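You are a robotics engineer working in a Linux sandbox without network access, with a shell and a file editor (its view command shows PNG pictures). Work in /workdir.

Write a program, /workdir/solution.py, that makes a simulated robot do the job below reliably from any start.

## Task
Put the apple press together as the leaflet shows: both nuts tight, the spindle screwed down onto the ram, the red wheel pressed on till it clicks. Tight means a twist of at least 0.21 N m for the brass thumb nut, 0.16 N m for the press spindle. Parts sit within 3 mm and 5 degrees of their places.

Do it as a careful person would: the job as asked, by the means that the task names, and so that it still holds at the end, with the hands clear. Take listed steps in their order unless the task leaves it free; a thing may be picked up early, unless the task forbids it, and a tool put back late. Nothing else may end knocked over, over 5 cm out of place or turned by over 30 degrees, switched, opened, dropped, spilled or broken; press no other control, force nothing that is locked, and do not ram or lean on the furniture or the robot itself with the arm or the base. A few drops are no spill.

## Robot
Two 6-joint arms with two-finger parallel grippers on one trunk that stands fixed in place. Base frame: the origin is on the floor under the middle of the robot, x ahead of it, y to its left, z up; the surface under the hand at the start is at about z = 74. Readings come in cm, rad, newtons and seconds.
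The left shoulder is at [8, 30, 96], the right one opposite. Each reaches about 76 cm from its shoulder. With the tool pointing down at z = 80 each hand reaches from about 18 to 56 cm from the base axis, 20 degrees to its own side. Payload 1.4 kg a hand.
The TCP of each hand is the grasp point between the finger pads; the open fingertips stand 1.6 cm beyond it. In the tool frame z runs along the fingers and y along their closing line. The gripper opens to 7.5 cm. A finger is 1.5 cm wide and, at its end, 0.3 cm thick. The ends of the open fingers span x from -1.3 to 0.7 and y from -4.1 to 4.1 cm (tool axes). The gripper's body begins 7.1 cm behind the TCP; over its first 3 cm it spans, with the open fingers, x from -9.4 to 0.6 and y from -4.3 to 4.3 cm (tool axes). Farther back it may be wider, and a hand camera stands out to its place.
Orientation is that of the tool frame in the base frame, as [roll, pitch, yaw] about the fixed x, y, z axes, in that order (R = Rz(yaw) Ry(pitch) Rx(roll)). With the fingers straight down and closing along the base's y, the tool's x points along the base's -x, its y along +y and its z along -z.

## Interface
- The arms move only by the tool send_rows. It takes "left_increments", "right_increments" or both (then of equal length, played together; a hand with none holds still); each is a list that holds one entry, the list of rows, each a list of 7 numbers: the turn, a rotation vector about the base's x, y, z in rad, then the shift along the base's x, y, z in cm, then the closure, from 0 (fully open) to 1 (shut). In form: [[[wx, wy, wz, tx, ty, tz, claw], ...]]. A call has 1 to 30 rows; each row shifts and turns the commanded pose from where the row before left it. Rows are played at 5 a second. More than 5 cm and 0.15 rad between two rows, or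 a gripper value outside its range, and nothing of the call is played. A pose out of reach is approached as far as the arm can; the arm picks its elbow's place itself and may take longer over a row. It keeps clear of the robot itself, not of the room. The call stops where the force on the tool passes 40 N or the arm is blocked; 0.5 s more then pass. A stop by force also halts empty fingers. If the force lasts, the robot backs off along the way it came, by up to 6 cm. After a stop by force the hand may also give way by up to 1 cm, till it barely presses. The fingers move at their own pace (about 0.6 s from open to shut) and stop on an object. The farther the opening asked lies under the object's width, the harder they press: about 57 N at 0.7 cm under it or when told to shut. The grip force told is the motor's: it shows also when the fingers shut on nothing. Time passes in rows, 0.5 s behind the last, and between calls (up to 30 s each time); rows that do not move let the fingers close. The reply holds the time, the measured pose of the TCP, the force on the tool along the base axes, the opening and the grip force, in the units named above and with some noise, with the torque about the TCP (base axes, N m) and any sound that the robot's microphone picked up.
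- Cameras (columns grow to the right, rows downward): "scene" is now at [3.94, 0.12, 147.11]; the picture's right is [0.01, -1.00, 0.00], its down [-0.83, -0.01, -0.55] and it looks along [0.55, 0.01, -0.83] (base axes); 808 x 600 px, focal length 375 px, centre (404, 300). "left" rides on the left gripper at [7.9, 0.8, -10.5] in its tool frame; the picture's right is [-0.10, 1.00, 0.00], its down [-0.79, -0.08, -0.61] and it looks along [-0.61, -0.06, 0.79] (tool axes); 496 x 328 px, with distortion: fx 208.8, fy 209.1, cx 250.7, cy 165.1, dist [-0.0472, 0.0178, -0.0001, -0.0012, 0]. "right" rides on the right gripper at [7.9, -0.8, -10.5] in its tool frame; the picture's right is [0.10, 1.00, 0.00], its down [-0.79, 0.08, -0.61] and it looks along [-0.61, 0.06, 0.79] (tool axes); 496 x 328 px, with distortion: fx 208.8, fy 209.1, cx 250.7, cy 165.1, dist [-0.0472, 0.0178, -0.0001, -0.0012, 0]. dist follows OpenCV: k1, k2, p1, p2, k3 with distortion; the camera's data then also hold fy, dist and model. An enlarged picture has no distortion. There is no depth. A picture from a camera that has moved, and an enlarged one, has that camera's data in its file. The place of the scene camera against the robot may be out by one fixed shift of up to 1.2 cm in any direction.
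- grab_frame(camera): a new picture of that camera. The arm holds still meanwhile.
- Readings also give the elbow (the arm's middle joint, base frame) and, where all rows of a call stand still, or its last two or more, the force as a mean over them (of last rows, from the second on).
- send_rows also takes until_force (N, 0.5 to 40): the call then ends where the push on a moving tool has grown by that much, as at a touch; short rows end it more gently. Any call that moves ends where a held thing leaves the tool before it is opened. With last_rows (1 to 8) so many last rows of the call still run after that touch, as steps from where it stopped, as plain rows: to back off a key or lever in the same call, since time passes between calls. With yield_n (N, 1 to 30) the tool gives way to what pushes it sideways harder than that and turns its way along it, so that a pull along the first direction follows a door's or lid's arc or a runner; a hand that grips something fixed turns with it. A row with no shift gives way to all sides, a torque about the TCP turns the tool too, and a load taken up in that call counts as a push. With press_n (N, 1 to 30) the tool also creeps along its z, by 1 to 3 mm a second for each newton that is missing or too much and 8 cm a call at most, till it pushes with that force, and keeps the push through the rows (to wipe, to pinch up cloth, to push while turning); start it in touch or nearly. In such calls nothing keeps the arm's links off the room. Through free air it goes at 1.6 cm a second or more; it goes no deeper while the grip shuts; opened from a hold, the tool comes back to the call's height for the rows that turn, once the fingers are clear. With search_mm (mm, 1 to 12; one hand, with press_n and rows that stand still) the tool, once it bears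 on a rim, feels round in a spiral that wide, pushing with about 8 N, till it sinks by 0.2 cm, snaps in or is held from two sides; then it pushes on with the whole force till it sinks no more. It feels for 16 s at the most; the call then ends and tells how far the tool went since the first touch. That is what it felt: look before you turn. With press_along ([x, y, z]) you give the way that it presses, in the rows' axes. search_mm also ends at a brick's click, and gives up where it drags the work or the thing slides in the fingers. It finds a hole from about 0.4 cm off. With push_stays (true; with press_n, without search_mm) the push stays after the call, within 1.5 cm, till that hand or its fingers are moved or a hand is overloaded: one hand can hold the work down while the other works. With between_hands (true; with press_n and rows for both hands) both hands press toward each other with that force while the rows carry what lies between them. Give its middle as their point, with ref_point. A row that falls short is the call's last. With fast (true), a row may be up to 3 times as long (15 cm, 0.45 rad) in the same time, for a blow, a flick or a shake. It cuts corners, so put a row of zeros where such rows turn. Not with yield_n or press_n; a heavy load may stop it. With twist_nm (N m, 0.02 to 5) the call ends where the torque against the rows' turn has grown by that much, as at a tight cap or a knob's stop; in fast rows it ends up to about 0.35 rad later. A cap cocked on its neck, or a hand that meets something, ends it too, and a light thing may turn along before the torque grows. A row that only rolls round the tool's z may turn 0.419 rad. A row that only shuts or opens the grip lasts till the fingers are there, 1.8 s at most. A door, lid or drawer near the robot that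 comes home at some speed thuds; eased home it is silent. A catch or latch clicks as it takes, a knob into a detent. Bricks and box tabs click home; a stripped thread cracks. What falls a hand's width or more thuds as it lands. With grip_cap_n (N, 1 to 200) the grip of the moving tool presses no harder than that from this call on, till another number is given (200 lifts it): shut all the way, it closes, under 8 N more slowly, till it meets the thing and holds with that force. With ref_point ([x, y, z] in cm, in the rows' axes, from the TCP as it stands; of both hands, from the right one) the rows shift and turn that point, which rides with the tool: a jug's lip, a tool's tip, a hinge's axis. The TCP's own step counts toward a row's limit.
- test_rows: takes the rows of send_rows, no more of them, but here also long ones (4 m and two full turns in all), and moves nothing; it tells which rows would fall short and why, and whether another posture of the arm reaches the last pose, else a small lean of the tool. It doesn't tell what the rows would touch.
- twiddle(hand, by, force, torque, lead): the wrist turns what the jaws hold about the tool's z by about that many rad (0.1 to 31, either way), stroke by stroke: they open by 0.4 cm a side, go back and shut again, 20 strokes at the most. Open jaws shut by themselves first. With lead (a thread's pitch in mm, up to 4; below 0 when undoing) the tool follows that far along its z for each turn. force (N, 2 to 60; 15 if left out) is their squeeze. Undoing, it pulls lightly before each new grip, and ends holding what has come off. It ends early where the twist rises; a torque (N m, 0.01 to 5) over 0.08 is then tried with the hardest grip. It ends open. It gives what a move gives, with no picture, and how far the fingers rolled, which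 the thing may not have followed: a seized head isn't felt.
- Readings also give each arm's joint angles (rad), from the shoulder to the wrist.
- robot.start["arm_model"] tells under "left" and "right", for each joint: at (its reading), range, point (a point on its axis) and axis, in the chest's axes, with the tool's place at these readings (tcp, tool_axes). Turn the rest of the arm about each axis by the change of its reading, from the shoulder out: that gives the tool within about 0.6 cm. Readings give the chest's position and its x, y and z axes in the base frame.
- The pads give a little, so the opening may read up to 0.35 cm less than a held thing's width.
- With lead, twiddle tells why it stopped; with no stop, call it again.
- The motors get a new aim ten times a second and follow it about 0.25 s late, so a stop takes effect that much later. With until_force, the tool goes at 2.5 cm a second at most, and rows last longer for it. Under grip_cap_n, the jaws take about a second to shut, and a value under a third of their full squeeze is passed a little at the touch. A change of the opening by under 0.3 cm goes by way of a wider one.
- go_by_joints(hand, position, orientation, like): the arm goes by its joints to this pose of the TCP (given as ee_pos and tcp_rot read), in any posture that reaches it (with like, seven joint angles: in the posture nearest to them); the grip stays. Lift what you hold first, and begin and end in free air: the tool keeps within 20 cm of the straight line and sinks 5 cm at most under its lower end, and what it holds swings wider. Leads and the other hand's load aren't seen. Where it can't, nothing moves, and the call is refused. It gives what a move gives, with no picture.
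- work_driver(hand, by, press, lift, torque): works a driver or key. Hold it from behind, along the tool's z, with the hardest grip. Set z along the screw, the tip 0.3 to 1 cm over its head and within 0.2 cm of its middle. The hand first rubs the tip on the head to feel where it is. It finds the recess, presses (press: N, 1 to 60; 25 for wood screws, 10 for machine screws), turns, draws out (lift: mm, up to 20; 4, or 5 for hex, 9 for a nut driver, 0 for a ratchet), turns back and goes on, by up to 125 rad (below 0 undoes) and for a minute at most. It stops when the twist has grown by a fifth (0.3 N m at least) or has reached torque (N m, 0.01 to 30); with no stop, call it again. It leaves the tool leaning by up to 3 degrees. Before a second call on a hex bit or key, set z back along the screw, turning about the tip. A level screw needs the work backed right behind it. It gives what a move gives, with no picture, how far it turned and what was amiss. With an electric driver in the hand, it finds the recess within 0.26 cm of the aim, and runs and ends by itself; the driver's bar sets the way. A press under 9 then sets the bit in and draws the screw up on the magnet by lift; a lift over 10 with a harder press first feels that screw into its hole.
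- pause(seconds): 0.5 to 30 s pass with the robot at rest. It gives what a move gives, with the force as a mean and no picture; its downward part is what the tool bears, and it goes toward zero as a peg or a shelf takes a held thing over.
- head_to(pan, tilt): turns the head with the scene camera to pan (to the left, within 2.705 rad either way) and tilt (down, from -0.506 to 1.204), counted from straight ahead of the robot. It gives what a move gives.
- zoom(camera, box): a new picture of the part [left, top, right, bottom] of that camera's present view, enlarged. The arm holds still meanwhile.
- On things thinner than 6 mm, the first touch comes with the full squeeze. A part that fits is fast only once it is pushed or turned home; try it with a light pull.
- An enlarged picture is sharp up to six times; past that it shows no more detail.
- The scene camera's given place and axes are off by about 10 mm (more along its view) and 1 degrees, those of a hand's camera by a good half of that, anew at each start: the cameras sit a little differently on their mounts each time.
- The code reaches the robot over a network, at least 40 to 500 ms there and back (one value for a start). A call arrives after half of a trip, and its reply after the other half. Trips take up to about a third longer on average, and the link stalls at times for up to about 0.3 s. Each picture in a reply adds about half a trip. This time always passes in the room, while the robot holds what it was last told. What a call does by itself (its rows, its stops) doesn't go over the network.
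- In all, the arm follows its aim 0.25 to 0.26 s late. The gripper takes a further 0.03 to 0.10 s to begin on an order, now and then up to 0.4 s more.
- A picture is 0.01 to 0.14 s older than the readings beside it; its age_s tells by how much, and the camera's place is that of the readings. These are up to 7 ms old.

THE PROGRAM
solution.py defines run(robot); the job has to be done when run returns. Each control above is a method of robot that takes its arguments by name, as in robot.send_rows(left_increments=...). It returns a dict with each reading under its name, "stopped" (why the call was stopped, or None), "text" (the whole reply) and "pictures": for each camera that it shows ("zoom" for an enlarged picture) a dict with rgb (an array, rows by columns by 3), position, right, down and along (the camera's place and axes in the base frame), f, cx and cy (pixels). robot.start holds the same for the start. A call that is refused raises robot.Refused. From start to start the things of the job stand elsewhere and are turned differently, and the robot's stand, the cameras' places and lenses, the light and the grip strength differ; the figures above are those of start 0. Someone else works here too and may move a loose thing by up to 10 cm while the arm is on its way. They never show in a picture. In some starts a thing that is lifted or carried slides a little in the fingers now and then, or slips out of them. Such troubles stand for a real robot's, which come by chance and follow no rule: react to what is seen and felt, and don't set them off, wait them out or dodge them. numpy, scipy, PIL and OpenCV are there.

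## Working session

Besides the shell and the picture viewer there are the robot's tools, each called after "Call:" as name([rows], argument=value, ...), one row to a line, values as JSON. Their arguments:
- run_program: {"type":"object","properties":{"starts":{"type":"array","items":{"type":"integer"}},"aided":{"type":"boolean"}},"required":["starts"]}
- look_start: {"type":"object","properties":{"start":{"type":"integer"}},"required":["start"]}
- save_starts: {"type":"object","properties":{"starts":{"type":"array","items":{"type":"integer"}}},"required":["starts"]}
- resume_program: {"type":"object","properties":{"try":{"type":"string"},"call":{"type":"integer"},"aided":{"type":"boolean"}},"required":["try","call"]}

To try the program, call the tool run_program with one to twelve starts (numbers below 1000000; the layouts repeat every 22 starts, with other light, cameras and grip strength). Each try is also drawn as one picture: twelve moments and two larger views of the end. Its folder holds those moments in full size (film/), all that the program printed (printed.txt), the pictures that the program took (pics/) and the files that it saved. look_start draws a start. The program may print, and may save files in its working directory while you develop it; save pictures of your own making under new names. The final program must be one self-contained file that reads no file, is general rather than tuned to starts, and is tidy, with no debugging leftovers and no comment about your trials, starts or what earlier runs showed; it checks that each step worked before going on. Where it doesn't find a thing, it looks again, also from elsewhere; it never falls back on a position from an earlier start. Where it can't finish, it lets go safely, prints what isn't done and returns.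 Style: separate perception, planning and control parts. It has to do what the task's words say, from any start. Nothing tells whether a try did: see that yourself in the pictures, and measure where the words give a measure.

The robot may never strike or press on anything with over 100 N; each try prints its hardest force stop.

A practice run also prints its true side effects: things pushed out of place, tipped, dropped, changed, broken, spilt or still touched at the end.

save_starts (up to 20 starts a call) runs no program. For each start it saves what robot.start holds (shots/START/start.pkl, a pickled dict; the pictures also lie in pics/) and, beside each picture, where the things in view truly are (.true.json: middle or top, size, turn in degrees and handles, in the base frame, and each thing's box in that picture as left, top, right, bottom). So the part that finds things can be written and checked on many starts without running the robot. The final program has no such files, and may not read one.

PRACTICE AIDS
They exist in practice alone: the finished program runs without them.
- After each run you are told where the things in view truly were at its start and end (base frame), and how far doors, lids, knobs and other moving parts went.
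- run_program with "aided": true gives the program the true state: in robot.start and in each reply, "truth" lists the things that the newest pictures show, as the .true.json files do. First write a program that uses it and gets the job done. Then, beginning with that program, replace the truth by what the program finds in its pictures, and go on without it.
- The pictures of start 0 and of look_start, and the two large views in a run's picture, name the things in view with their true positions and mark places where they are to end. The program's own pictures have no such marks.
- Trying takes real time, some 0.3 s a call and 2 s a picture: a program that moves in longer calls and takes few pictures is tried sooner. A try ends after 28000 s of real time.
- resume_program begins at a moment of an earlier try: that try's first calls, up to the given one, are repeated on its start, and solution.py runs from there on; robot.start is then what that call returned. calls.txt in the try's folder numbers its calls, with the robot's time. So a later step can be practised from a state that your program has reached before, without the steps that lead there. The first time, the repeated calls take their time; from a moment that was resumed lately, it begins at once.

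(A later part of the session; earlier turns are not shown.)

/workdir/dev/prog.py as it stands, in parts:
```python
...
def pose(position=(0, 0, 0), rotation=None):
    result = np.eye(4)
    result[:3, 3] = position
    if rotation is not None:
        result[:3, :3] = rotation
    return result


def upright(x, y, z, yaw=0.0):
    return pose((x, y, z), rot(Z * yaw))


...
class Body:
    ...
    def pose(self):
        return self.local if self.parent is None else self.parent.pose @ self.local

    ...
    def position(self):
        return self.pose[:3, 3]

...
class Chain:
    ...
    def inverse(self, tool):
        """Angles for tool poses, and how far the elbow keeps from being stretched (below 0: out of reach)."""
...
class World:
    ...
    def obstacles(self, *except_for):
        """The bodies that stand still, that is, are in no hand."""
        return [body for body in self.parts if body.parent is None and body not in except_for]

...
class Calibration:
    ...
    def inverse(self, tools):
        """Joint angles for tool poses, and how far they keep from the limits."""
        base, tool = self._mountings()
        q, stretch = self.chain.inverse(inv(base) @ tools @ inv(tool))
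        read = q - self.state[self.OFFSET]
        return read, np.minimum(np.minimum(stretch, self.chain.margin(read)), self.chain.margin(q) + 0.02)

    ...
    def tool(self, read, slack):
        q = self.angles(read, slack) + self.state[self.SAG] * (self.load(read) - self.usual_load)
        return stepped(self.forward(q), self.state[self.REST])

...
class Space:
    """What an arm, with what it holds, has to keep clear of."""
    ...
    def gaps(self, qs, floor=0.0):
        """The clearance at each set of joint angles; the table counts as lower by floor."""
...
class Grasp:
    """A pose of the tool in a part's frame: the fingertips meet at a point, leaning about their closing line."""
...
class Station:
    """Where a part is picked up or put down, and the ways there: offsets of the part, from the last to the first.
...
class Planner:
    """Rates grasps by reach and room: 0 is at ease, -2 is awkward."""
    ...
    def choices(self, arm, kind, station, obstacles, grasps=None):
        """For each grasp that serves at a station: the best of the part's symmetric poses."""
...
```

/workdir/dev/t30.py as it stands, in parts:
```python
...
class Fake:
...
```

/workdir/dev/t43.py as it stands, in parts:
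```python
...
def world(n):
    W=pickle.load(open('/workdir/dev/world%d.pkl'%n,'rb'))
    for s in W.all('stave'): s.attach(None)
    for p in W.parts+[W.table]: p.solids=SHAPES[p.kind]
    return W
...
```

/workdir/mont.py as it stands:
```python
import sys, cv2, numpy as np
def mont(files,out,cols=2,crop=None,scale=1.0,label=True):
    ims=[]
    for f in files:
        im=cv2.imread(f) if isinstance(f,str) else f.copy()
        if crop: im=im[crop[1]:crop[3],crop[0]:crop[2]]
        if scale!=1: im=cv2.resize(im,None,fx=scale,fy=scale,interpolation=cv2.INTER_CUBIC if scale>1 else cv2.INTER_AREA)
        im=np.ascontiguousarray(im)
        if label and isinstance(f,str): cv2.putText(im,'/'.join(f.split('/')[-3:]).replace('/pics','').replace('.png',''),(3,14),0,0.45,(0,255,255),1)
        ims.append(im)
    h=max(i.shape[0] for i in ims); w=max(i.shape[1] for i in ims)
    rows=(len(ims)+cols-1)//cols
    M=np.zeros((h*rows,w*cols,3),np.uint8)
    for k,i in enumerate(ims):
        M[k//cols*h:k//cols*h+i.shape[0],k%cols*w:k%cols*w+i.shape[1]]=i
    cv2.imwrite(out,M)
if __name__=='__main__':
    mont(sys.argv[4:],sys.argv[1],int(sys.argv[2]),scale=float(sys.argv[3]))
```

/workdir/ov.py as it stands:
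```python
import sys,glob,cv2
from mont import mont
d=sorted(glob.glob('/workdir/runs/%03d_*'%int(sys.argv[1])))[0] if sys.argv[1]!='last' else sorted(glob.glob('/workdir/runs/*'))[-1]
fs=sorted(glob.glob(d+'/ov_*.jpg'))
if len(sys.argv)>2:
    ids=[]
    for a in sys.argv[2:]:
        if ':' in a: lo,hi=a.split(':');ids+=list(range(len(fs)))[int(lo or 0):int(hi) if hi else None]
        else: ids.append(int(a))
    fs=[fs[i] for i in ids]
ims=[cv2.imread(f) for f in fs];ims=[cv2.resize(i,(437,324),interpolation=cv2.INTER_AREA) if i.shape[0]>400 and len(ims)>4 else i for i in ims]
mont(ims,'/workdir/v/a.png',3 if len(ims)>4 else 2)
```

```bash
cd /workdir; cut -c1-330 runs/044_start0/log.txt; python3 ov.py 44
```

```text
time_s: 2309.8
left_ee_pos: [15.16, 63.28, 112.91]
left_tcp_rot: [3.14, 0.642, -1.85]
left_ft_force: [0.6, 1.7, 1.3]
left_wrist_torque: [-0.01, -0.02, 0.04]
left_width: 5.15
left_gripper_force: 0.1
left_joint angles: [-1.304, -0.012, 0.0, 1.309, 1.203, 1.564, -0.01]
left_elbow: [6.4, 31.59, 122.42]
right_ee_pos: [51.54, 0.43, 103.21]
right_tcp_rot: [3.096, 0.728, -2.691]
right_ft_force: [-8.3, -5.2, 1.4]
right_wrist_torque: [-0.03, 0.01, -0.04]
right_width: 3.1
right_gripper_force: 57.2
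right_joint angles: [0.595, 0.642, 0.0, 0.89, 0.883, 1.623, 0.108]
right_elbow: [20.69, -20.0, 117.1]
right joints allow a turn about the tool's z of: [1.92, -2.094]
chest position: [-0.03, -0.01, 96.0]
chest axes: [[1.0, 0.0, 0.0002], [0.0, 1.0, 0.0001], [-0.0002, -0.0001, 1.0]]
head pan, tilt: [-0.002, 0.949]
2 turn [-0.2 -0.1 -0. ] shift [-0.12 -0.2   0.94] F [-1.1 -0.7  0.8] T [-0.03  0.05 -0.01] lead [0.  1.  1.1 0.5 0.2 0.1] 3.1 None [] []
4 turn [-0.4  0.5 -0. ] shift [-0.1  -0.17  0.21] F [-4.2 -2.2 -0.6] T [ 0.17 -0.16  0.01] lead [0.  1.3 1.  2.4 0.2 0.1] 3.1 None ['heard: snap'] []
6 turn [-0.4  0.6 -0. ] shift [-0.14 -0.14  0.18] F [1.2 0.6 4.2] T [ 0.05 -0.06  0.02] lead [-0.   2.   1.6  3.7  0.2  0. ] 3.1 None [] []
8 turn [-0.5  0.7 -0. ] shift [-0.14 -0.15  0.06] F [-2.3 -2.1  4. ] T [ 0.06 -0.08  0.01] lead [-0.   2.7  2.   5.1  0.2  0. ] 3.1 None [] []
10 turn [-0.5  0.9  0. ] shift [-0.16 -0.17 -0.04] F [-5.  -4.1  3.8] T [ 0.14 -0.24  0.  ] lead [0.  3.4 2.6 6.4 0.2 0. ] 3.1 None [] []
13 turn [-0.5  1.2  0.1] shift [-0.2  -0.15 -0.12] F [ 0.1  0.7 11.4] T [ 0.06 -0.1   0.03] lead [0.1 4.3 3.6 8.3 0.1 0. ] 3.1 None [] []
16 turn [-0.8  1.5  0.1] shift [-0.34 -0.25 -0.31] F [-2.3 -1.4 11.3] T [0.01 0.03 0.02] lead [ 0.1  5.5  4.  10.2  0.1  0.1] 3.1 None [] []
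20 turn [-0.9  1.7  0.1] shift [-0.38 -0.27 -0.45] F [-0.8  0.  17.2] T [-0.01  0.04  0.08] lead [ 0.   7.   4.9 13.1  0.3  0. ] 3.1 None [] []
24 turn [-1.1  2.2  0.2] shift [-0.49 -0.29 -0.79] F [ 0.2  0.2 20.8] T [ 0.09 -0.13  0.05] lead [ 0.   8.2  5.9 15.7  0.2  0. ] 3.1 None [] []
28 turn [-0.4  0.7  0.1] shift [-0.06 -0.1   0.12] F [2.8 1.8 8.7] T [0.04 0.   0.01] lead [ 0.1  0.4  0.6  0.9 -0.   0.1] 3.1 stopped in row 5 (right hand): the arm was blocked; the commanded pose is now the measured one ['stops so far: 1', 'stopped in row 5 (right hand): the arm was blocked; the commanded pose is now the measu
time_s: 2329.1
left_ee_pos: [15.17, 63.27, 112.9]
left_tcp_rot: [3.14, 0.642, -1.85]
left_ft_force: [0.0, 0.5, 0.5]
left_wrist_torque: [-0.04, 0.01, 0.01]
left_width: 5.15
left_gripper_force: 0.0
left_joint angles: [-1.304, -0.012, 0.0, 1.311, 1.203, 1.564, -0.01]
left_elbow: [6.4, 31.59, 122.39]
right_ee_pos: [51.31, 0.38, 102.29]
right_tcp_rot: [3.091, 0.74, -2.693]
right_ft_force: [2.8, 1.8, 8.7]
right_wrist_torque: [0.04, 0.0, 0.01]
right_width: 3.1
right_gripper_force: 56.7
right_joint angles: [0.597, 0.599, 0.0, 1.004, 0.798, 1.621, 0.11]
right_elbow: [19.99, -20.51, 117.82]
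right joints allow a turn about the tool's z of: [1.92, -2.094]
chest position: [-0.04, -0.01, 96.0]
chest axes: [[1.0, 0.0, 0.0002], [0.0, 1.0, 0.0001], [-0.0002, -0.0001, 1.0]]
head pan, tilt: [-0.002, 0.949]
stops so far: 1
stopped in row 5 (right hand): the arm was blocked; the commanded pose is now the measured one
dict_keys(['stopped', 'text', 'time_s', 'left_ee_pos', 'left_tcp_rot', 'left_ft_force', 'left_wrist_torque', 'left_width', 'left_gripper_force', 'left_joint angles', 'left_elbow', 'right_ee_pos', 'right_tcp_rot', 'right_ft_force', 'right_wrist_torque', 'right_width', 'right_gripper_force', 'right_joint angles', 'right_elbow', "r
 fix 0 r ok press 1.00/60 wheel 0.88/356 | hand turn [-0.1 -0.2 -0. ] shift [-0.02 -0.04  0.08] | turn [-0.3 -0.6  0.2] shift [-0.01  0.01  0.02] 0.4s
turn [-0.1  0.1  0.1] shift [-0.06 -0.12  0.18]
 fix 2 r ok press 0.96/54 wheel 0.90/363 | hand turn [ 0.  -0.1 -0. ] shift [-0.02  0.    0.08] | turn [-0.3 -0.1  0.3] shift [-0.  0.  0.] 0.4s
turn [ 0.  -0.   0.1] shift [-0.06 -0.13  0.19]
 fix 4 r ok press 0.93/74 wheel 0.99/466 | hand turn [-0.1 -0.1 -0. ] shift [ 0.   -0.04 -0.02] | turn [-0. -0. -0.] shift [-0.02 -0.    0.02] 0.3s
RESULT True turn [-0.  -0.   0.1] shift [-0.08 -0.13  0.21]
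checkpoint released call 1292
```

View /workdir/v/a.png

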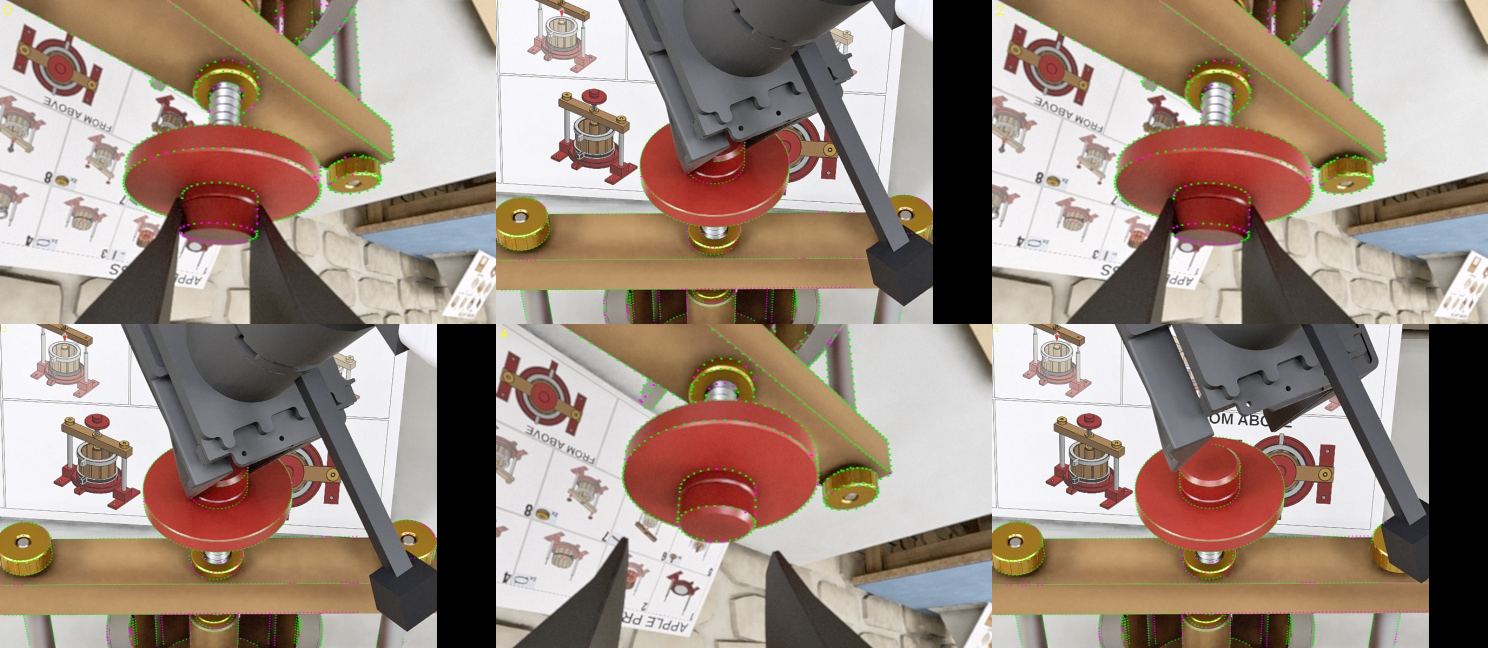

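```bash
cd /workdir; for r in 031 032 041 043; do d=$(ls -d runs/${r}_*); echo $d $(ls $d/pics | wc -l) $(tail -1 $d/calls.txt) $(grep -c zoom $d/calls.txt); ls -lt --time-style=full-iso $d/ov_*.jpg | sed -n '1p;$p' | awk '{print $7,$9}'; done; ls runs/043_start0 runs/043_start0/pics | head -60; du -sh runs; df -h /workdir | tail -1; nproc
```

```text
runs/031_start0 114 434 779.6 s zoom 166
04:44:06.196705468 runs/031_start0/ov_055.jpg
04:39:06.281221591 runs/031_start0/ov_000.jpg
runs/032_start0 110 580 1036.6 s zoom 220
05:20:17.391116996 runs/032_start0/ov_053.jpg
05:14:19.548899467 runs/032_start0/ov_000.jpg
runs/041_start0 76 1126 2030.8 s send_rows 320
06:35:16.373562026 runs/041_start0/ov_037.jpg
06:24:02.699197072 runs/041_start0/ov_000.jpg
runs/043_start0 58 1272 2310.5 s zoom 358
06:59:20.820926565 runs/043_start0/ov_027.jpg
06:52:50.470956025 runs/043_start0/ov_000.jpg
runs/043_start0:
calls.txt
dipped.pkl
film
film.png
hover.pkl
log.txt
ov_000.jpg
ov_001.jpg
ov_002.jpg
ov_003.jpg
ov_004.jpg
ov_005.jpg
ov_006.jpg
ov_007.jpg
ov_008.jpg
ov_009.jpg
ov_010.jpg
ov_011.jpg
ov_012.jpg
ov_013.jpg
ov_014.jpg
ov_015.jpg
ov_016.jpg
ov_017.jpg
ov_018.jpg
ov_019.jpg
ov_020.jpg
ov_021.jpg
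ov_022.jpg
ov_023.jpg
ov_024.jpg
ov_025.jpg
ov_026.jpg
ov_027.jpg
pics
printed.txt
screwed.pkl
solution.py

runs/043_start0/pics:
1228_zoom.json
1228_zoom.png
1233_zoom.json
1233_zoom.png
1234_zoom.json
1234_zoom.png
1252_zoom.json
1252_zoom.png
1253_zoom.json
1253_zoom.png
1269_zoom.json
1269_zoom.png
1270_zoom.json
1270_zoom.png
1286_zoom.json
1286_zoom.png
1287_zoom.json
1287_zoom.png
1304_zoom.json
959M	runs
/dev/vda        252G  2.6G   79G   4% /
2
```

```bash
cd /workdir; cat > solution.py <<'E'
import time,os
def run(robot):
    t=time.time();print('begin',time.strftime('%H:%M:%S'),os.getpid())
    for k in range(3):
        t=time.time();r=robot.send_rows(left_increments=[[[0,0,0,0,0,0.1*(-1)**k,0]]*30]);print('rows %.2f'%(time.time()-t),r['time_s'],list(r['pictures']))
    for k in range(3):
        t=time.time();r=robot.send_rows(left_increments=[[[0,0,0,0,0,0.1*(-1)**k,0]]]);print('row %.2f'%(time.time()-t),r['time_s'])
    for c in ('scene','left','scene','left'):
        t=time.time();r=robot.zoom(camera=c,box=[100,100,300,240]);print(c,'%.2f'%(time.time()-t),r.get('time_s'))
    print('end',time.strftime('%H:%M:%S'))
E
```

```text
(no output)
```

Call:
run_program(starts=[0,1,2,3,4,5,6,7])

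```text
start 0: the program ran to its end; ended at 25 s after 10 calls; force stops 0; side effects: none; picture: runs/045_start0/film.png
truly, at the start (base frame, cm): oak stave middle [34.3, 33.3, 79.6], turned -90.0 degrees; oak stave middle [34.3, 29.1, 79.6], turned -90.0 degrees; oak stave middle [34.3, 24.9, 79.6], turned -90.0 degrees; oak stave middle [34.3, 20.7, 79.6], turned -90.0 degrees; oak stave middle [39.5, 33.3, 79.6], turned -90.0 degrees; oak stave middle [39.5, 29.1, 79.6], turned -90.0 degrees; oak stave middle [39.5, 24.9, 79.6], turned -90.0 degrees; oak stave middle [39.5, 20.7, 79.6], turned -90.0 degrees; oak stave middle [44.7, 33.3, 79.6], turned -90.0 degrees; oak stave middle [44.7, 29.1, 79.6], turned -90.0 degrees; oak stave middle [44.7, 24.9, 79.6], turned -90.0 degrees; oak stave middle [44.7, 20.7, 79.6], turned -90.0 degrees; black hoop middle [58.7, 24.9, 74.8], turned 89.0 degrees; flanged hoop middle [63.2, -29.2, 74.8], turned 173.0 degrees; pressing ram middle [40.4, -19.7, 78.9], turned 99.0 degrees; cross beam middle [30.8, -25.8, 75.6], turned -90.0 degrees
truly, at the end (base frame, cm): oak stave middle [34.3, 33.3, 79.6], turned -90.0 degrees; oak stave middle [34.3, 29.1, 79.6], turned -90.0 degrees; oak stave middle [34.3, 24.9, 79.6], turned -90.0 degrees; oak stave middle [34.3, 20.7, 79.6], turned -90.0 degrees; oak stave middle [39.5, 33.3, 79.6], turned -90.0 degrees; oak stave middle [39.5, 29.1, 79.6], turned -90.0 degrees; oak stave middle [39.5, 24.9, 79.6], turned -90.0 degrees; oak stave middle [39.5, 20.7, 79.6], turned -90.0 degrees; oak stave middle [44.7, 33.3, 79.6], turned -90.0 degrees; oak stave middle [44.7, 29.1, 79.6], turned -90.0 degrees; oak stave middle [44.7, 24.9, 79.6], turned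 -90.0 degrees; oak stave middle [44.7, 20.7, 79.6], turned -90.0 degrees; black hoop middle [58.7, 24.9, 74.8], turned 89.0 degrees; flanged hoop middle [63.2, -29.2, 74.8], turned 173.0 degrees; pressing ram middle [40.4, -19.7, 78.9], turned 99.0 degrees; cross beam middle [30.8, -25.8, 75.6], turned -90.0 degrees
begin 07:12:01 6812
rows 3.53 6.7 []
rows 4.05 13.5 []
rows 2.81 20.2 []
row 0.61 21.2
row 0.41 22.2
row 0.35 23.2
scene 0.85 None
left 0.46 None
scene 0.76 None
left 0.42 None
end 07:12:15

start 1: the program ran to its end; ended at 27 s after 10 calls; force stops 0; side effects: none; picture: runs/045_start1/film.png
truly, at the start (base frame, cm): oak stave middle [39.3, 38.3, 79.6], turned -90.0 degrees; oak stave middle [39.3, 34.1, 79.6], turned -90.0 degrees; oak stave middle [39.3, 29.9, 79.6], turned -90.0 degrees; oak stave middle [39.3, 25.7, 79.6], turned -90.0 degrees; oak stave middle [44.5, 38.3, 79.6], turned -90.0 degrees; oak stave middle [44.5, 34.1, 79.6], turned -90.0 degrees; oak stave middle [44.5, 29.9, 79.6], turned -90.0 degrees; oak stave middle [44.5, 25.7, 79.6], turned -90.0 degrees; oak stave middle [49.7, 38.3, 79.6], turned -90.0 degrees; oak stave middle [49.7, 34.1, 79.6], turned -90.0 degrees; oak stave middle [49.7, 29.9, 79.6], turned -90.0 degrees; oak stave middle [49.7, 25.7, 79.6], turned -90.0 degrees; black hoop middle [62.9, 32.0, 74.8], turned 66.0 degrees; flanged hoop middle [64.4, -19.7, 74.8], turned -91.0 degrees; pressing ram middle [41.8, 0.7, 78.9], turned 59.0 degrees; cross beam middle [39.3, -30.9, 75.6], turned -75.0 degrees
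truly, at the end (base frame, cm): oak stave middle [39.3, 38.3, 79.6], turned -90.0 degrees; oak stave middle [39.3, 34.1, 79.6], turned -90.0 degrees; oak stave middle [39.3, 29.9, 79.6], turned -90.0 degrees; oak stave middle [39.3, 25.7, 79.6], turned -90.0 degrees; oak stave middle [44.5, 38.3, 79.6], turned -90.0 degrees; oak stave middle [44.5, 34.1, 79.6], turned -90.0 degrees; oak stave middle [44.5, 29.9, 79.6], turned -90.0 degrees; oak stave middle [44.5, 25.7, 79.6], turned -90.0 degrees; oak stave middle [49.7, 38.3, 79.6], turned -90.0 degrees; oak stave middle [49.7, 34.1, 79.6], turned -90.0 degrees; oak stave middle [49.7, 29.9, 79.6], turned -90.0 degrees; oak stave middle [49.7, 25.7, 79.6], turned -90.0 degrees; black hoop middle [62.9, 32.0, 74.8], turned 66.0 degrees; flanged hoop middle [64.4, -19.7, 74.8], turned -91.0 degrees; pressing ram middle [41.8, 0.7, 78.9], turned 59.0 degrees; cross beam middle [39.3, -30.9, 75.6], turned -75.0 degrees
begin 07:11:32 6747
rows 4.22 6.8 []
rows 4.21 13.8 []
rows 4.12 20.8 []
row 1.35 22.0
row 1.08 23.2
row 0.67 24.4
scene 1.53 None
left 0.95 None
scene 1.32 None
left 1.19 None
end 07:11:52

start 2: the program ran to its end; ended at 25 s after 10 calls; force stops 0; side effects: none; picture: runs/045_start2/film.png
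truly, at the start (base frame, cm): oak stave middle [39.3, 18.3, 79.6], turned -90.0 degrees; oak stave middle [39.3, 14.1, 79.6], turned -90.0 degrees; oak stave middle [39.3, 9.9, 79.6], turned -90.0 degrees; oak stave middle [39.3, 5.7, 79.6], turned -90.0 degrees; oak stave middle [44.5, 18.3, 79.6], turned -90.0 degrees; oak stave middle [44.5, 14.1, 79.6], turned -90.0 degrees; oak stave middle [44.5, 9.9, 79.6], turned -90.0 degrees; oak stave middle [44.5, 5.7, 79.6], turned -90.0 degrees; oak stave middle [49.7, 18.3, 79.6], turned -90.0 degrees; oak stave middle [49.7, 14.1, 79.6], turned -90.0 degrees; oak stave middle [49.7, 9.9, 79.6], turned -90.0 degrees; oak stave middle [49.7, 5.7, 79.6], turned -90.0 degrees; black hoop middle [64.1, 26.5, 74.8], turned 79.0 degrees; flanged hoop middle [62.9, -40.4, 74.8], turned -93.0 degrees; pressing ram middle [47.4, -34.7, 78.9], turned -91.0 degrees; cross beam middle [47.9, -54.0, 75.6], turned -2.0 degrees
truly, at the end (base frame, cm): oak stave middle [39.3, 18.3, 79.6], turned -90.0 degrees; oak stave middle [39.3, 14.1, 79.6], turned -90.0 degrees; oak stave middle [39.3, 9.9, 79.6], turned -90.0 degrees; oak stave middle [39.3, 5.7, 79.6], turned -90.0 degrees; oak stave middle [44.5, 18.3, 79.6], turned -90.0 degrees; oak stave middle [44.5, 14.1, 79.6], turned -90.0 degrees; oak stave middle [44.5, 9.9, 79.6], turned -90.0 degrees; oak stave middle [44.5, 5.7, 79.6], turned -90.0 degrees; oak stave middle [49.7, 18.3, 79.6], turned -90.0 degrees; oak stave middle [49.7, 14.1, 79.6], turned -90.0 degrees; oak stave middle [49.7, 9.9, 79.6], turned -90.0 degrees; oak stave middle [49.7, 5.7, 79.6], turned -90.0 degrees; black hoop middle [64.1, 26.5, 74.8], turned 79.0 degrees; flanged hoop middle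 [62.9, -40.4, 74.8], turned -93.0 degrees; pressing ram middle [47.4, -34.7, 78.9], turned -91.0 degrees; cross beam middle [47.9, -54.0, 75.6], turned -2.0 degrees
begin 07:12:01 6807
rows 3.61 6.7 []
rows 4.04 13.5 []
rows 2.90 20.3 []
row 0.58 21.2
row 0.39 22.2
row 0.36 23.2
scene 0.78 None
left 0.45 None
scene 0.57 None
left 0.41 None
end 07:12:15

start 3: the program ran to its end; ended at 25 s after 10 calls; force stops 0; side effects: none; picture: runs/045_start3/film.png
truly, at the start (base frame, cm): oak stave middle [34.3, 23.3, 79.6], turned -90.0 degrees; oak stave middle [34.3, 19.1, 79.6], turned -90.0 degrees; oak stave middle [34.3, 14.9, 79.6], turned -90.0 degrees; oak stave middle [34.3, 10.7, 79.6], turned -90.0 degrees; oak stave middle [39.5, 23.3, 79.6], turned -90.0 degrees; oak stave middle [39.5, 19.1, 79.6], turned -90.0 degrees; oak stave middle [39.5, 14.9, 79.6], turned -90.0 degrees; oak stave middle [39.5, 10.7, 79.6], turned -90.0 degrees; oak stave middle [44.7, 23.3, 79.6], turned -90.0 degrees; oak stave middle [44.7, 19.1, 79.6], turned -90.0 degrees; oak stave middle [44.7, 14.9, 79.6], turned -90.0 degrees; oak stave middle [44.7, 10.7, 79.6], turned -90.0 degrees; black hoop middle [58.3, 19.4, 74.8], turned 109.0 degrees; flanged hoop middle [51.5, -32.4, 74.8], turned 170.0 degrees; pressing ram middle [35.8, -1.2, 78.9], turned -82.0 degrees; cross beam middle [34.7, -32.7, 75.6], turned -89.0 degrees
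truly, at the end (base frame, cm): oak stave middle [34.3, 23.3, 79.6], turned -90.0 degrees; oak stave middle [34.3, 19.1, 79.6], turned -90.0 degrees; oak stave middle [34.3, 14.9, 79.6], turned -90.0 degrees; oak stave middle [34.3, 10.7, 79.6], turned -90.0 degrees; oak stave middle [39.5, 23.3, 79.6], turned -90.0 degrees; oak stave middle [39.5, 19.1, 79.6], turned -90.0 degrees; oak stave middle [39.5, 14.9, 79.6], turned -90.0 degrees; oak stave middle [39.5, 10.7, 79.6], turned -90.0 degrees; oak stave middle [44.7, 23.3, 79.6], turned -90.0 degrees; oak stave middle [44.7, 19.1, 79.6], turned -90.0 degrees; oak stave middle [44.7, 14.9, 79.6], turned -90.0 degrees; oak stave middle [44.7, 10.7, 79.6], turned -90.0 degrees; black hoop middle [58.3, 19.4, 74.8], turned 109.0 degrees; flanged hoop middle [51.5, -32.4, 74.8], turned 170.0 degrees; pressing ram middle [35.8, -1.2, 78.9], turned -82.0 degrees; cross beam middle [34.7, -32.7, 75.6], turned -89.0 degrees
begin 07:11:29 6739
rows 4.23 6.7 []
rows 4.20 13.4 []
rows 4.18 20.2 []
row 0.98 21.2
row 0.63 22.2
row 0.83 23.1
scene 1.38 None
left 1.02 None
scene 1.07 None
left 0.87 None
end 07:11:48

start 4: the program ran to its end; ended at 23 s after 10 calls; force stops 0; side effects: none; picture: runs/045_start4/film.png
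truly, at the start (base frame, cm): oak stave middle [34.3, 33.3, 79.6], turned -90.0 degrees; oak stave middle [34.3, 29.1, 79.6], turned -90.0 degrees; oak stave middle [34.3, 24.9, 79.6], turned -90.0 degrees; oak stave middle [34.3, 20.7, 79.6], turned -90.0 degrees; oak stave middle [39.5, 33.3, 79.6], turned -90.0 degrees; oak stave middle [39.5, 29.1, 79.6], turned -90.0 degrees; oak stave middle [39.5, 24.9, 79.6], turned -90.0 degrees; oak stave middle [39.5, 20.7, 79.6], turned -90.0 degrees; oak stave middle [44.7, 33.3, 79.6], turned -90.0 degrees; oak stave middle [44.7, 29.1, 79.6], turned -90.0 degrees; oak stave middle [44.7, 24.9, 79.6], turned -90.0 degrees; oak stave middle [44.7, 20.7, 79.6], turned -90.0 degrees; black hoop middle [62.1, 36.3, 74.8], turned 109.0 degrees; flanged hoop middle [37.8, -2.3, 74.8], turned 80.0 degrees; pressing ram middle [49.5, -49.3, 78.9], turned 176.0 degrees; cross beam middle [34.9, -34.3, 75.6], turned -94.0 degrees
truly, at the end (base frame, cm): oak stave middle [34.3, 33.3, 79.6], turned -90.0 degrees; oak stave middle [34.3, 29.1, 79.6], turned -90.0 degrees; oak stave middle [34.3, 24.9, 79.6], turned -90.0 degrees; oak stave middle [34.3, 20.7, 79.6], turned -90.0 degrees; oak stave middle [39.5, 33.3, 79.6], turned -90.0 degrees; oak stave middle [39.5, 29.1, 79.6], turned -90.0 degrees; oak stave middle [39.5, 24.9, 79.6], turned -90.0 degrees; oak stave middle [39.5, 20.7, 79.6], turned -90.0 degrees; oak stave middle [44.7, 33.3, 79.6], turned -90.0 degrees; oak stave middle [44.7, 29.1, 79.6], turned -90.0 degrees; oak stave middle [44.7, 24.9, 79.6], turned -90.0 degrees; oak stave middle [44.7, 20.7, 79.6], turned -90.0 degrees; black hoop middle [62.1, 36.3, 74.8], turned 109.0 degrees; flanged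 hoop middle [37.8, -2.3, 74.8], turned 80.0 degrees; pressing ram middle [49.5, -49.3, 78.9], turned 176.0 degrees; cross beam middle [34.9, -34.3, 75.6], turned -94.0 degrees
begin 07:11:29 6733
rows 4.05 6.6 []
rows 4.55 13.2 []
rows 4.09 19.8 []
row 0.93 20.6
row 0.51 21.4
row 0.52 22.3
scene 1.43 None
left 0.68 None
scene 0.86 None
left 0.56 None
end 07:11:47

start 5: the program ran to its end; ended at 24 s after 10 calls; force stops 0; side effects: none; picture: runs/045_start5/film.png
truly, at the start (base frame, cm): oak stave middle [29.3, 23.3, 79.6], turned -90.0 degrees; oak stave middle [29.3, 19.1, 79.6], turned -90.0 degrees; oak stave middle [29.3, 14.9, 79.6], turned -90.0 degrees; oak stave middle [29.3, 10.7, 79.6], turned -90.0 degrees; oak stave middle [34.5, 23.3, 79.6], turned -90.0 degrees; oak stave middle [34.5, 19.1, 79.6], turned -90.0 degrees; oak stave middle [34.5, 14.9, 79.6], turned -90.0 degrees; oak stave middle [34.5, 10.7, 79.6], turned -90.0 degrees; oak stave middle [39.7, 23.3, 79.6], turned -90.0 degrees; oak stave middle [39.7, 19.1, 79.6], turned -90.0 degrees; oak stave middle [39.7, 14.9, 79.6], turned -90.0 degrees; oak stave middle [39.7, 10.7, 79.6], turned -90.0 degrees; black hoop middle [56.9, 15.4, 74.8], turned 42.0 degrees; flanged hoop middle [58.6, -28.5, 74.8], turned -75.0 degrees; pressing ram middle [44.9, -60.1, 78.9], turned 90.0 degrees; cross beam middle [31.1, -29.1, 75.6], turned 61.0 degrees
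truly, at the end (base frame, cm): oak stave middle [29.3, 23.3, 79.6], turned -90.0 degrees; oak stave middle [29.3, 19.1, 79.6], turned -90.0 degrees; oak stave middle [29.3, 14.9, 79.6], turned -90.0 degrees; oak stave middle [29.3, 10.7, 79.6], turned -90.0 degrees; oak stave middle [34.5, 23.3, 79.6], turned -90.0 degrees; oak stave middle [34.5, 19.1, 79.6], turned -90.0 degrees; oak stave middle [34.5, 14.9, 79.6], turned -90.0 degrees; oak stave middle [34.5, 10.7, 79.6], turned -90.0 degrees; oak stave middle [39.7, 23.3, 79.6], turned -90.0 degrees; oak stave middle [39.7, 19.1, 79.6], turned -90.0 degrees; oak stave middle [39.7, 14.9, 79.6], turned -90.0 degrees; oak stave middle [39.7, 10.7, 79.6], turned -90.0 degrees; black hoop middle [56.9, 15.4, 74.8], turned 42.0 degrees; flanged hoop middle [58.6, -28.5, 74.8], turned -75.0 degrees; pressing ram middle [44.9, -60.1, 78.9], turned 90.0 degrees; cross beam middle [31.1, -29.1, 75.6], turned 61.0 degrees
begin 07:11:29 6725
rows 4.05 6.6 []
rows 5.03 13.3 []
rows 5.29 20.1 []
row 1.27 20.9
row 0.58 21.8
row 0.77 22.7
scene 1.32 None
left 1.04 None
scene 1.04 None
left 0.77 None
end 07:11:50

start 6: the program ran to its end; ended at 23 s after 10 calls; force stops 0; side effects: none; picture: runs/045_start6/film.png
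truly, at the start (base frame, cm): oak stave middle [34.3, 28.3, 79.6], turned -90.0 degrees; oak stave middle [34.3, 24.1, 79.6], turned -90.0 degrees; oak stave middle [34.3, 19.9, 79.6], turned -90.0 degrees; oak stave middle [34.3, 15.7, 79.6], turned -90.0 degrees; oak stave middle [39.5, 28.3, 79.6], turned -90.0 degrees; oak stave middle [39.5, 24.1, 79.6], turned -90.0 degrees; oak stave middle [39.5, 19.9, 79.6], turned -90.0 degrees; oak stave middle [39.5, 15.7, 79.6], turned -90.0 degrees; oak stave middle [44.7, 28.3, 79.6], turned -90.0 degrees; oak stave middle [44.7, 24.1, 79.6], turned -90.0 degrees; oak stave middle [44.7, 19.9, 79.6], turned -90.0 degrees; oak stave middle [44.7, 15.7, 79.6], turned -90.0 degrees; black hoop middle [62.2, 32.6, 74.8], turned 40.0 degrees; flanged hoop middle [68.3, -36.1, 74.8], turned 161.0 degrees; pressing ram middle [49.9, -27.0, 78.9], turned -99.0 degrees; cross beam middle [33.9, -33.9, 75.6], turned -91.0 degrees
truly, at the end (base frame, cm): oak stave middle [34.3, 28.3, 79.6], turned -90.0 degrees; oak stave middle [34.3, 24.1, 79.6], turned -90.0 degrees; oak stave middle [34.3, 19.9, 79.6], turned -90.0 degrees; oak stave middle [34.3, 15.7, 79.6], turned -90.0 degrees; oak stave middle [39.5, 28.3, 79.6], turned -90.0 degrees; oak stave middle [39.5, 24.1, 79.6], turned -90.0 degrees; oak stave middle [39.5, 19.9, 79.6], turned -90.0 degrees; oak stave middle [39.5, 15.7, 79.6], turned -90.0 degrees; oak stave middle [44.7, 28.3, 79.6], turned -90.0 degrees; oak stave middle [44.7, 24.1, 79.6], turned -90.0 degrees; oak stave middle [44.7, 19.9, 79.6], turned -90.0 degrees; oak stave middle [44.7, 15.7, 79.6], turned -90.0 degrees; black hoop middle [62.2, 32.6, 74.8], turned 40.0 degrees; flanged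 hoop middle [68.3, -36.1, 74.8], turned 161.0 degrees; pressing ram middle [49.9, -27.0, 78.9], turned -99.0 degrees; cross beam middle [33.9, -33.9, 75.6], turned -91.0 degrees
begin 07:12:00 6791
rows 3.54 6.6 []
rows 3.89 13.3 []
rows 3.15 20.0 []
row 0.53 20.8
row 0.37 21.7
row 0.31 22.5
scene 0.72 None
left 0.43 None
scene 0.62 None
left 0.38 None
end 07:12:14

start 7: the program ran to its end; ended at 24 s after 10 calls; force stops 0; side effects: none; picture: runs/045_start7/film.png
truly, at the start (base frame, cm): oak stave middle [34.3, 33.3, 79.6], turned -90.0 degrees; oak stave middle [34.3, 29.1, 79.6], turned -90.0 degrees; oak stave middle [34.3, 24.9, 79.6], turned -90.0 degrees; oak stave middle [34.3, 20.7, 79.6], turned -90.0 degrees; oak stave middle [39.5, 33.3, 79.6], turned -90.0 degrees; oak stave middle [39.5, 29.1, 79.6], turned -90.0 degrees; oak stave middle [39.5, 24.9, 79.6], turned -90.0 degrees; oak stave middle [39.5, 20.7, 79.6], turned -90.0 degrees; oak stave middle [44.7, 33.3, 79.6], turned -90.0 degrees; oak stave middle [44.7, 29.1, 79.6], turned -90.0 degrees; oak stave middle [44.7, 24.9, 79.6], turned -90.0 degrees; oak stave middle [44.7, 20.7, 79.6], turned -90.0 degrees; black hoop middle [66.8, 29.8, 74.8], turned -12.0 degrees; flanged hoop middle [49.1, -22.5, 74.8], turned 168.0 degrees; pressing ram middle [38.1, 1.8, 78.9], turned 63.0 degrees; cross beam middle [34.8, -26.6, 75.6], turned -88.0 degrees
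truly, at the end (base frame, cm): oak stave middle [34.3, 33.3, 79.6], turned -90.0 degrees; oak stave middle [34.3, 29.1, 79.6], turned -90.0 degrees; oak stave middle [34.3, 24.9, 79.6], turned -90.0 degrees; oak stave middle [34.3, 20.7, 79.6], turned -90.0 degrees; oak stave middle [39.5, 33.3, 79.6], turned -90.0 degrees; oak stave middle [39.5, 29.1, 79.6], turned -90.0 degrees; oak stave middle [39.5, 24.9, 79.6], turned -90.0 degrees; oak stave middle [39.5, 20.7, 79.6], turned -90.0 degrees; oak stave middle [44.7, 33.3, 79.6], turned -90.0 degrees; oak stave middle [44.7, 29.1, 79.6], turned -90.0 degrees; oak stave middle [44.7, 24.9, 79.6], turned -90.0 degrees; oak stave middle [44.7, 20.7, 79.6], turned -90.0 degrees; black hoop middle [66.8, 29.8, 74.8], turned -12.0 degrees; flanged hoop middle [49.1, -22.5, 74.8], turned 168.0 degrees; pressing ram middle [38.1, 1.8, 78.9], turned 63.0 degrees; cross beam middle [34.8, -26.6, 75.6], turned -88.0 degrees
begin 07:12:01 6815
rows 3.53 6.6 []
rows 4.15 13.4 []
rows 2.86 20.1 []
row 0.56 21.0
row 0.34 21.9
row 0.35 22.9
scene 0.79 None
left 0.49 None
scene 0.76 None
left 0.41 None
end 07:12:15
```

```bash
cd /workdir; for d in $(ls -d runs/* | tail -8); do echo $d $(cat $d/printed.txt | tr '\n' ' '); done
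```

```text
runs/045_start0 begin 07:12:01 6812 rows 3.53 6.7 [] rows 4.05 13.5 [] rows 2.81 20.2 [] row 0.61 21.2 row 0.41 22.2 row 0.35 23.2 scene 0.85 None left 0.46 None scene 0.76 None left 0.42 None end 07:12:15
runs/045_start1 begin 07:11:32 6747 rows 4.22 6.8 [] rows 4.21 13.8 [] rows 4.12 20.8 [] row 1.35 22.0 row 1.08 23.2 row 0.67 24.4 scene 1.53 None left 0.95 None scene 1.32 None left 1.19 None end 07:11:52
runs/045_start2 begin 07:12:01 6807 rows 3.61 6.7 [] rows 4.04 13.5 [] rows 2.90 20.3 [] row 0.58 21.2 row 0.39 22.2 row 0.36 23.2 scene 0.78 None left 0.45 None scene 0.57 None left 0.41 None end 07:12:15
runs/045_start3 begin 07:11:29 6739 rows 4.23 6.7 [] rows 4.20 13.4 [] rows 4.18 20.2 [] row 0.98 21.2 row 0.63 22.2 row 0.83 23.1 scene 1.38 None left 1.02 None scene 1.07 None left 0.87 None end 07:11:48
runs/045_start4 begin 07:11:29 6733 rows 4.05 6.6 [] rows 4.55 13.2 [] rows 4.09 19.8 [] row 0.93 20.6 row 0.51 21.4 row 0.52 22.3 scene 1.43 None left 0.68 None scene 0.86 None left 0.56 None end 07:11:47
runs/045_start5 begin 07:11:29 6725 rows 4.05 6.6 [] rows 5.03 13.3 [] rows 5.29 20.1 [] row 1.27 20.9 row 0.58 21.8 row 0.77 22.7 scene 1.32 None left 1.04 None scene 1.04 None left 0.77 None end 07:11:50
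runs/045_start6 begin 07:12:00 6791 rows 3.54 6.6 [] rows 3.89 13.3 [] rows 3.15 20.0 [] row 0.53 20.8 row 0.37 21.7 row 0.31 22.5 scene 0.72 None left 0.43 None scene 0.62 None left 0.38 None end 07:12:14
runs/045_start7 begin 07:12:01 6815 rows 3.53 6.6 [] rows 4.15 13.4 [] rows 2.86 20.1 [] row 0.56 21.0 row 0.34 21.9 row 0.35 22.9 scene 0.79 None left 0.49 None scene 0.76 None left 0.41 None end 07:12:15
```

```bash
cd /workdir; cat > dev/t52.py <<'E'
from t43 import *
for n,kind in ((3,'wheel'),(4,'nut'),(13,'nut'),(18,'wheel')):
    W=world(n);rig=Rig(Fake(n));P=Planner(rig,W)
    for p in W.all(kind):
        d=min(np.linalg.norm(p.position[:2]-a.chain.origin[:2]) for a in rig.arms)
        if d<68: continue
        print(n,kind,p.position.round(1),'dist %.1f'%d, rig.left.chain.low, rig.left.chain.high)
        for roll in (0,8,14,20,26):
            gs_=[]
            for h in ((1.2,1.4) if kind=='nut' else (1.8,2.05)):
              for lean in range(-48,-66,-1):
                for s in (1,-1):
                    g=Grasp((0,0,h),0,lean,3.1);g.tool=g.tool@pose(PINCH)@upright(0,0,0,s*roll*DEG)@pose(-PINCH);g.h=h,s;gs_.append(g)
            for arm in rig.arms:
                c=P.choices(arm,kind,Station(p.pose,[[4*Z]],1.2),W.obstacles(p if kind=='nut' else None),gs_)
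                if c:
                    b=max(c,key=lambda g:c[g].rating);T=c[b].where@b.tool;q,m=arm.calibration.inverse(T)
                    print('  roll',roll,arm.name,len(c),'best %.2f'%c[b].rating,b.lean,b.h,'margin %.3f'%m,'gap',Space(arm,W.obstacles(p if kind=='nut' else None),4.3).gaps(q[None],.25))
E
python3 dev/t52.py
```

```text
3 wheel [ 75.3 -48.2  74. ] dist 71.6 [-3.02 -1.54  0.03 -1.54 -1.54 -2.06] [2.58 2.06 3.05 1.54 1.54 2.06]
4 nut [ 73.8 -14.4  74. ] dist 69.6 [-3.02 -1.54  0.03 -1.54 -1.54 -2.06] [2.58 2.06 3.05 1.54 1.54 2.06]
  roll 0 right 10 best -1.01 -51 (1.4, 1) margin 0.045 gap [0.61]
  roll 8 right 9 best -0.74 -52 (1.4, -1) margin 0.093 gap [0.51]
  roll 14 right 15 best -0.68 -53 (1.4, -1) margin 0.131 gap [0.4]
  roll 20 right 11 best -0.98 -55 (1.4, -1) margin 0.185 gap [0.21]
  roll 26 right 11 best -1.62 -55 (1.4, -1) margin 0.194 gap [0.05]
13 nut [ 76.7 -30.2  74. ] dist 70.7 [-3.02 -1.54  0.03 -1.54 -1.54 -2.06] [2.58 2.06 3.05 1.54 1.54 2.06]
  roll 14 right 1 best -1.82 -54 (1.4, -1) margin 0.043 gap [0.18]
  roll 20 right 3 best -1.38 -55 (1.4, -1) margin 0.092 gap [0.21]
  roll 26 right 5 best -1.96 -55 (1.4, -1) margin 0.106 gap [0.05]
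```

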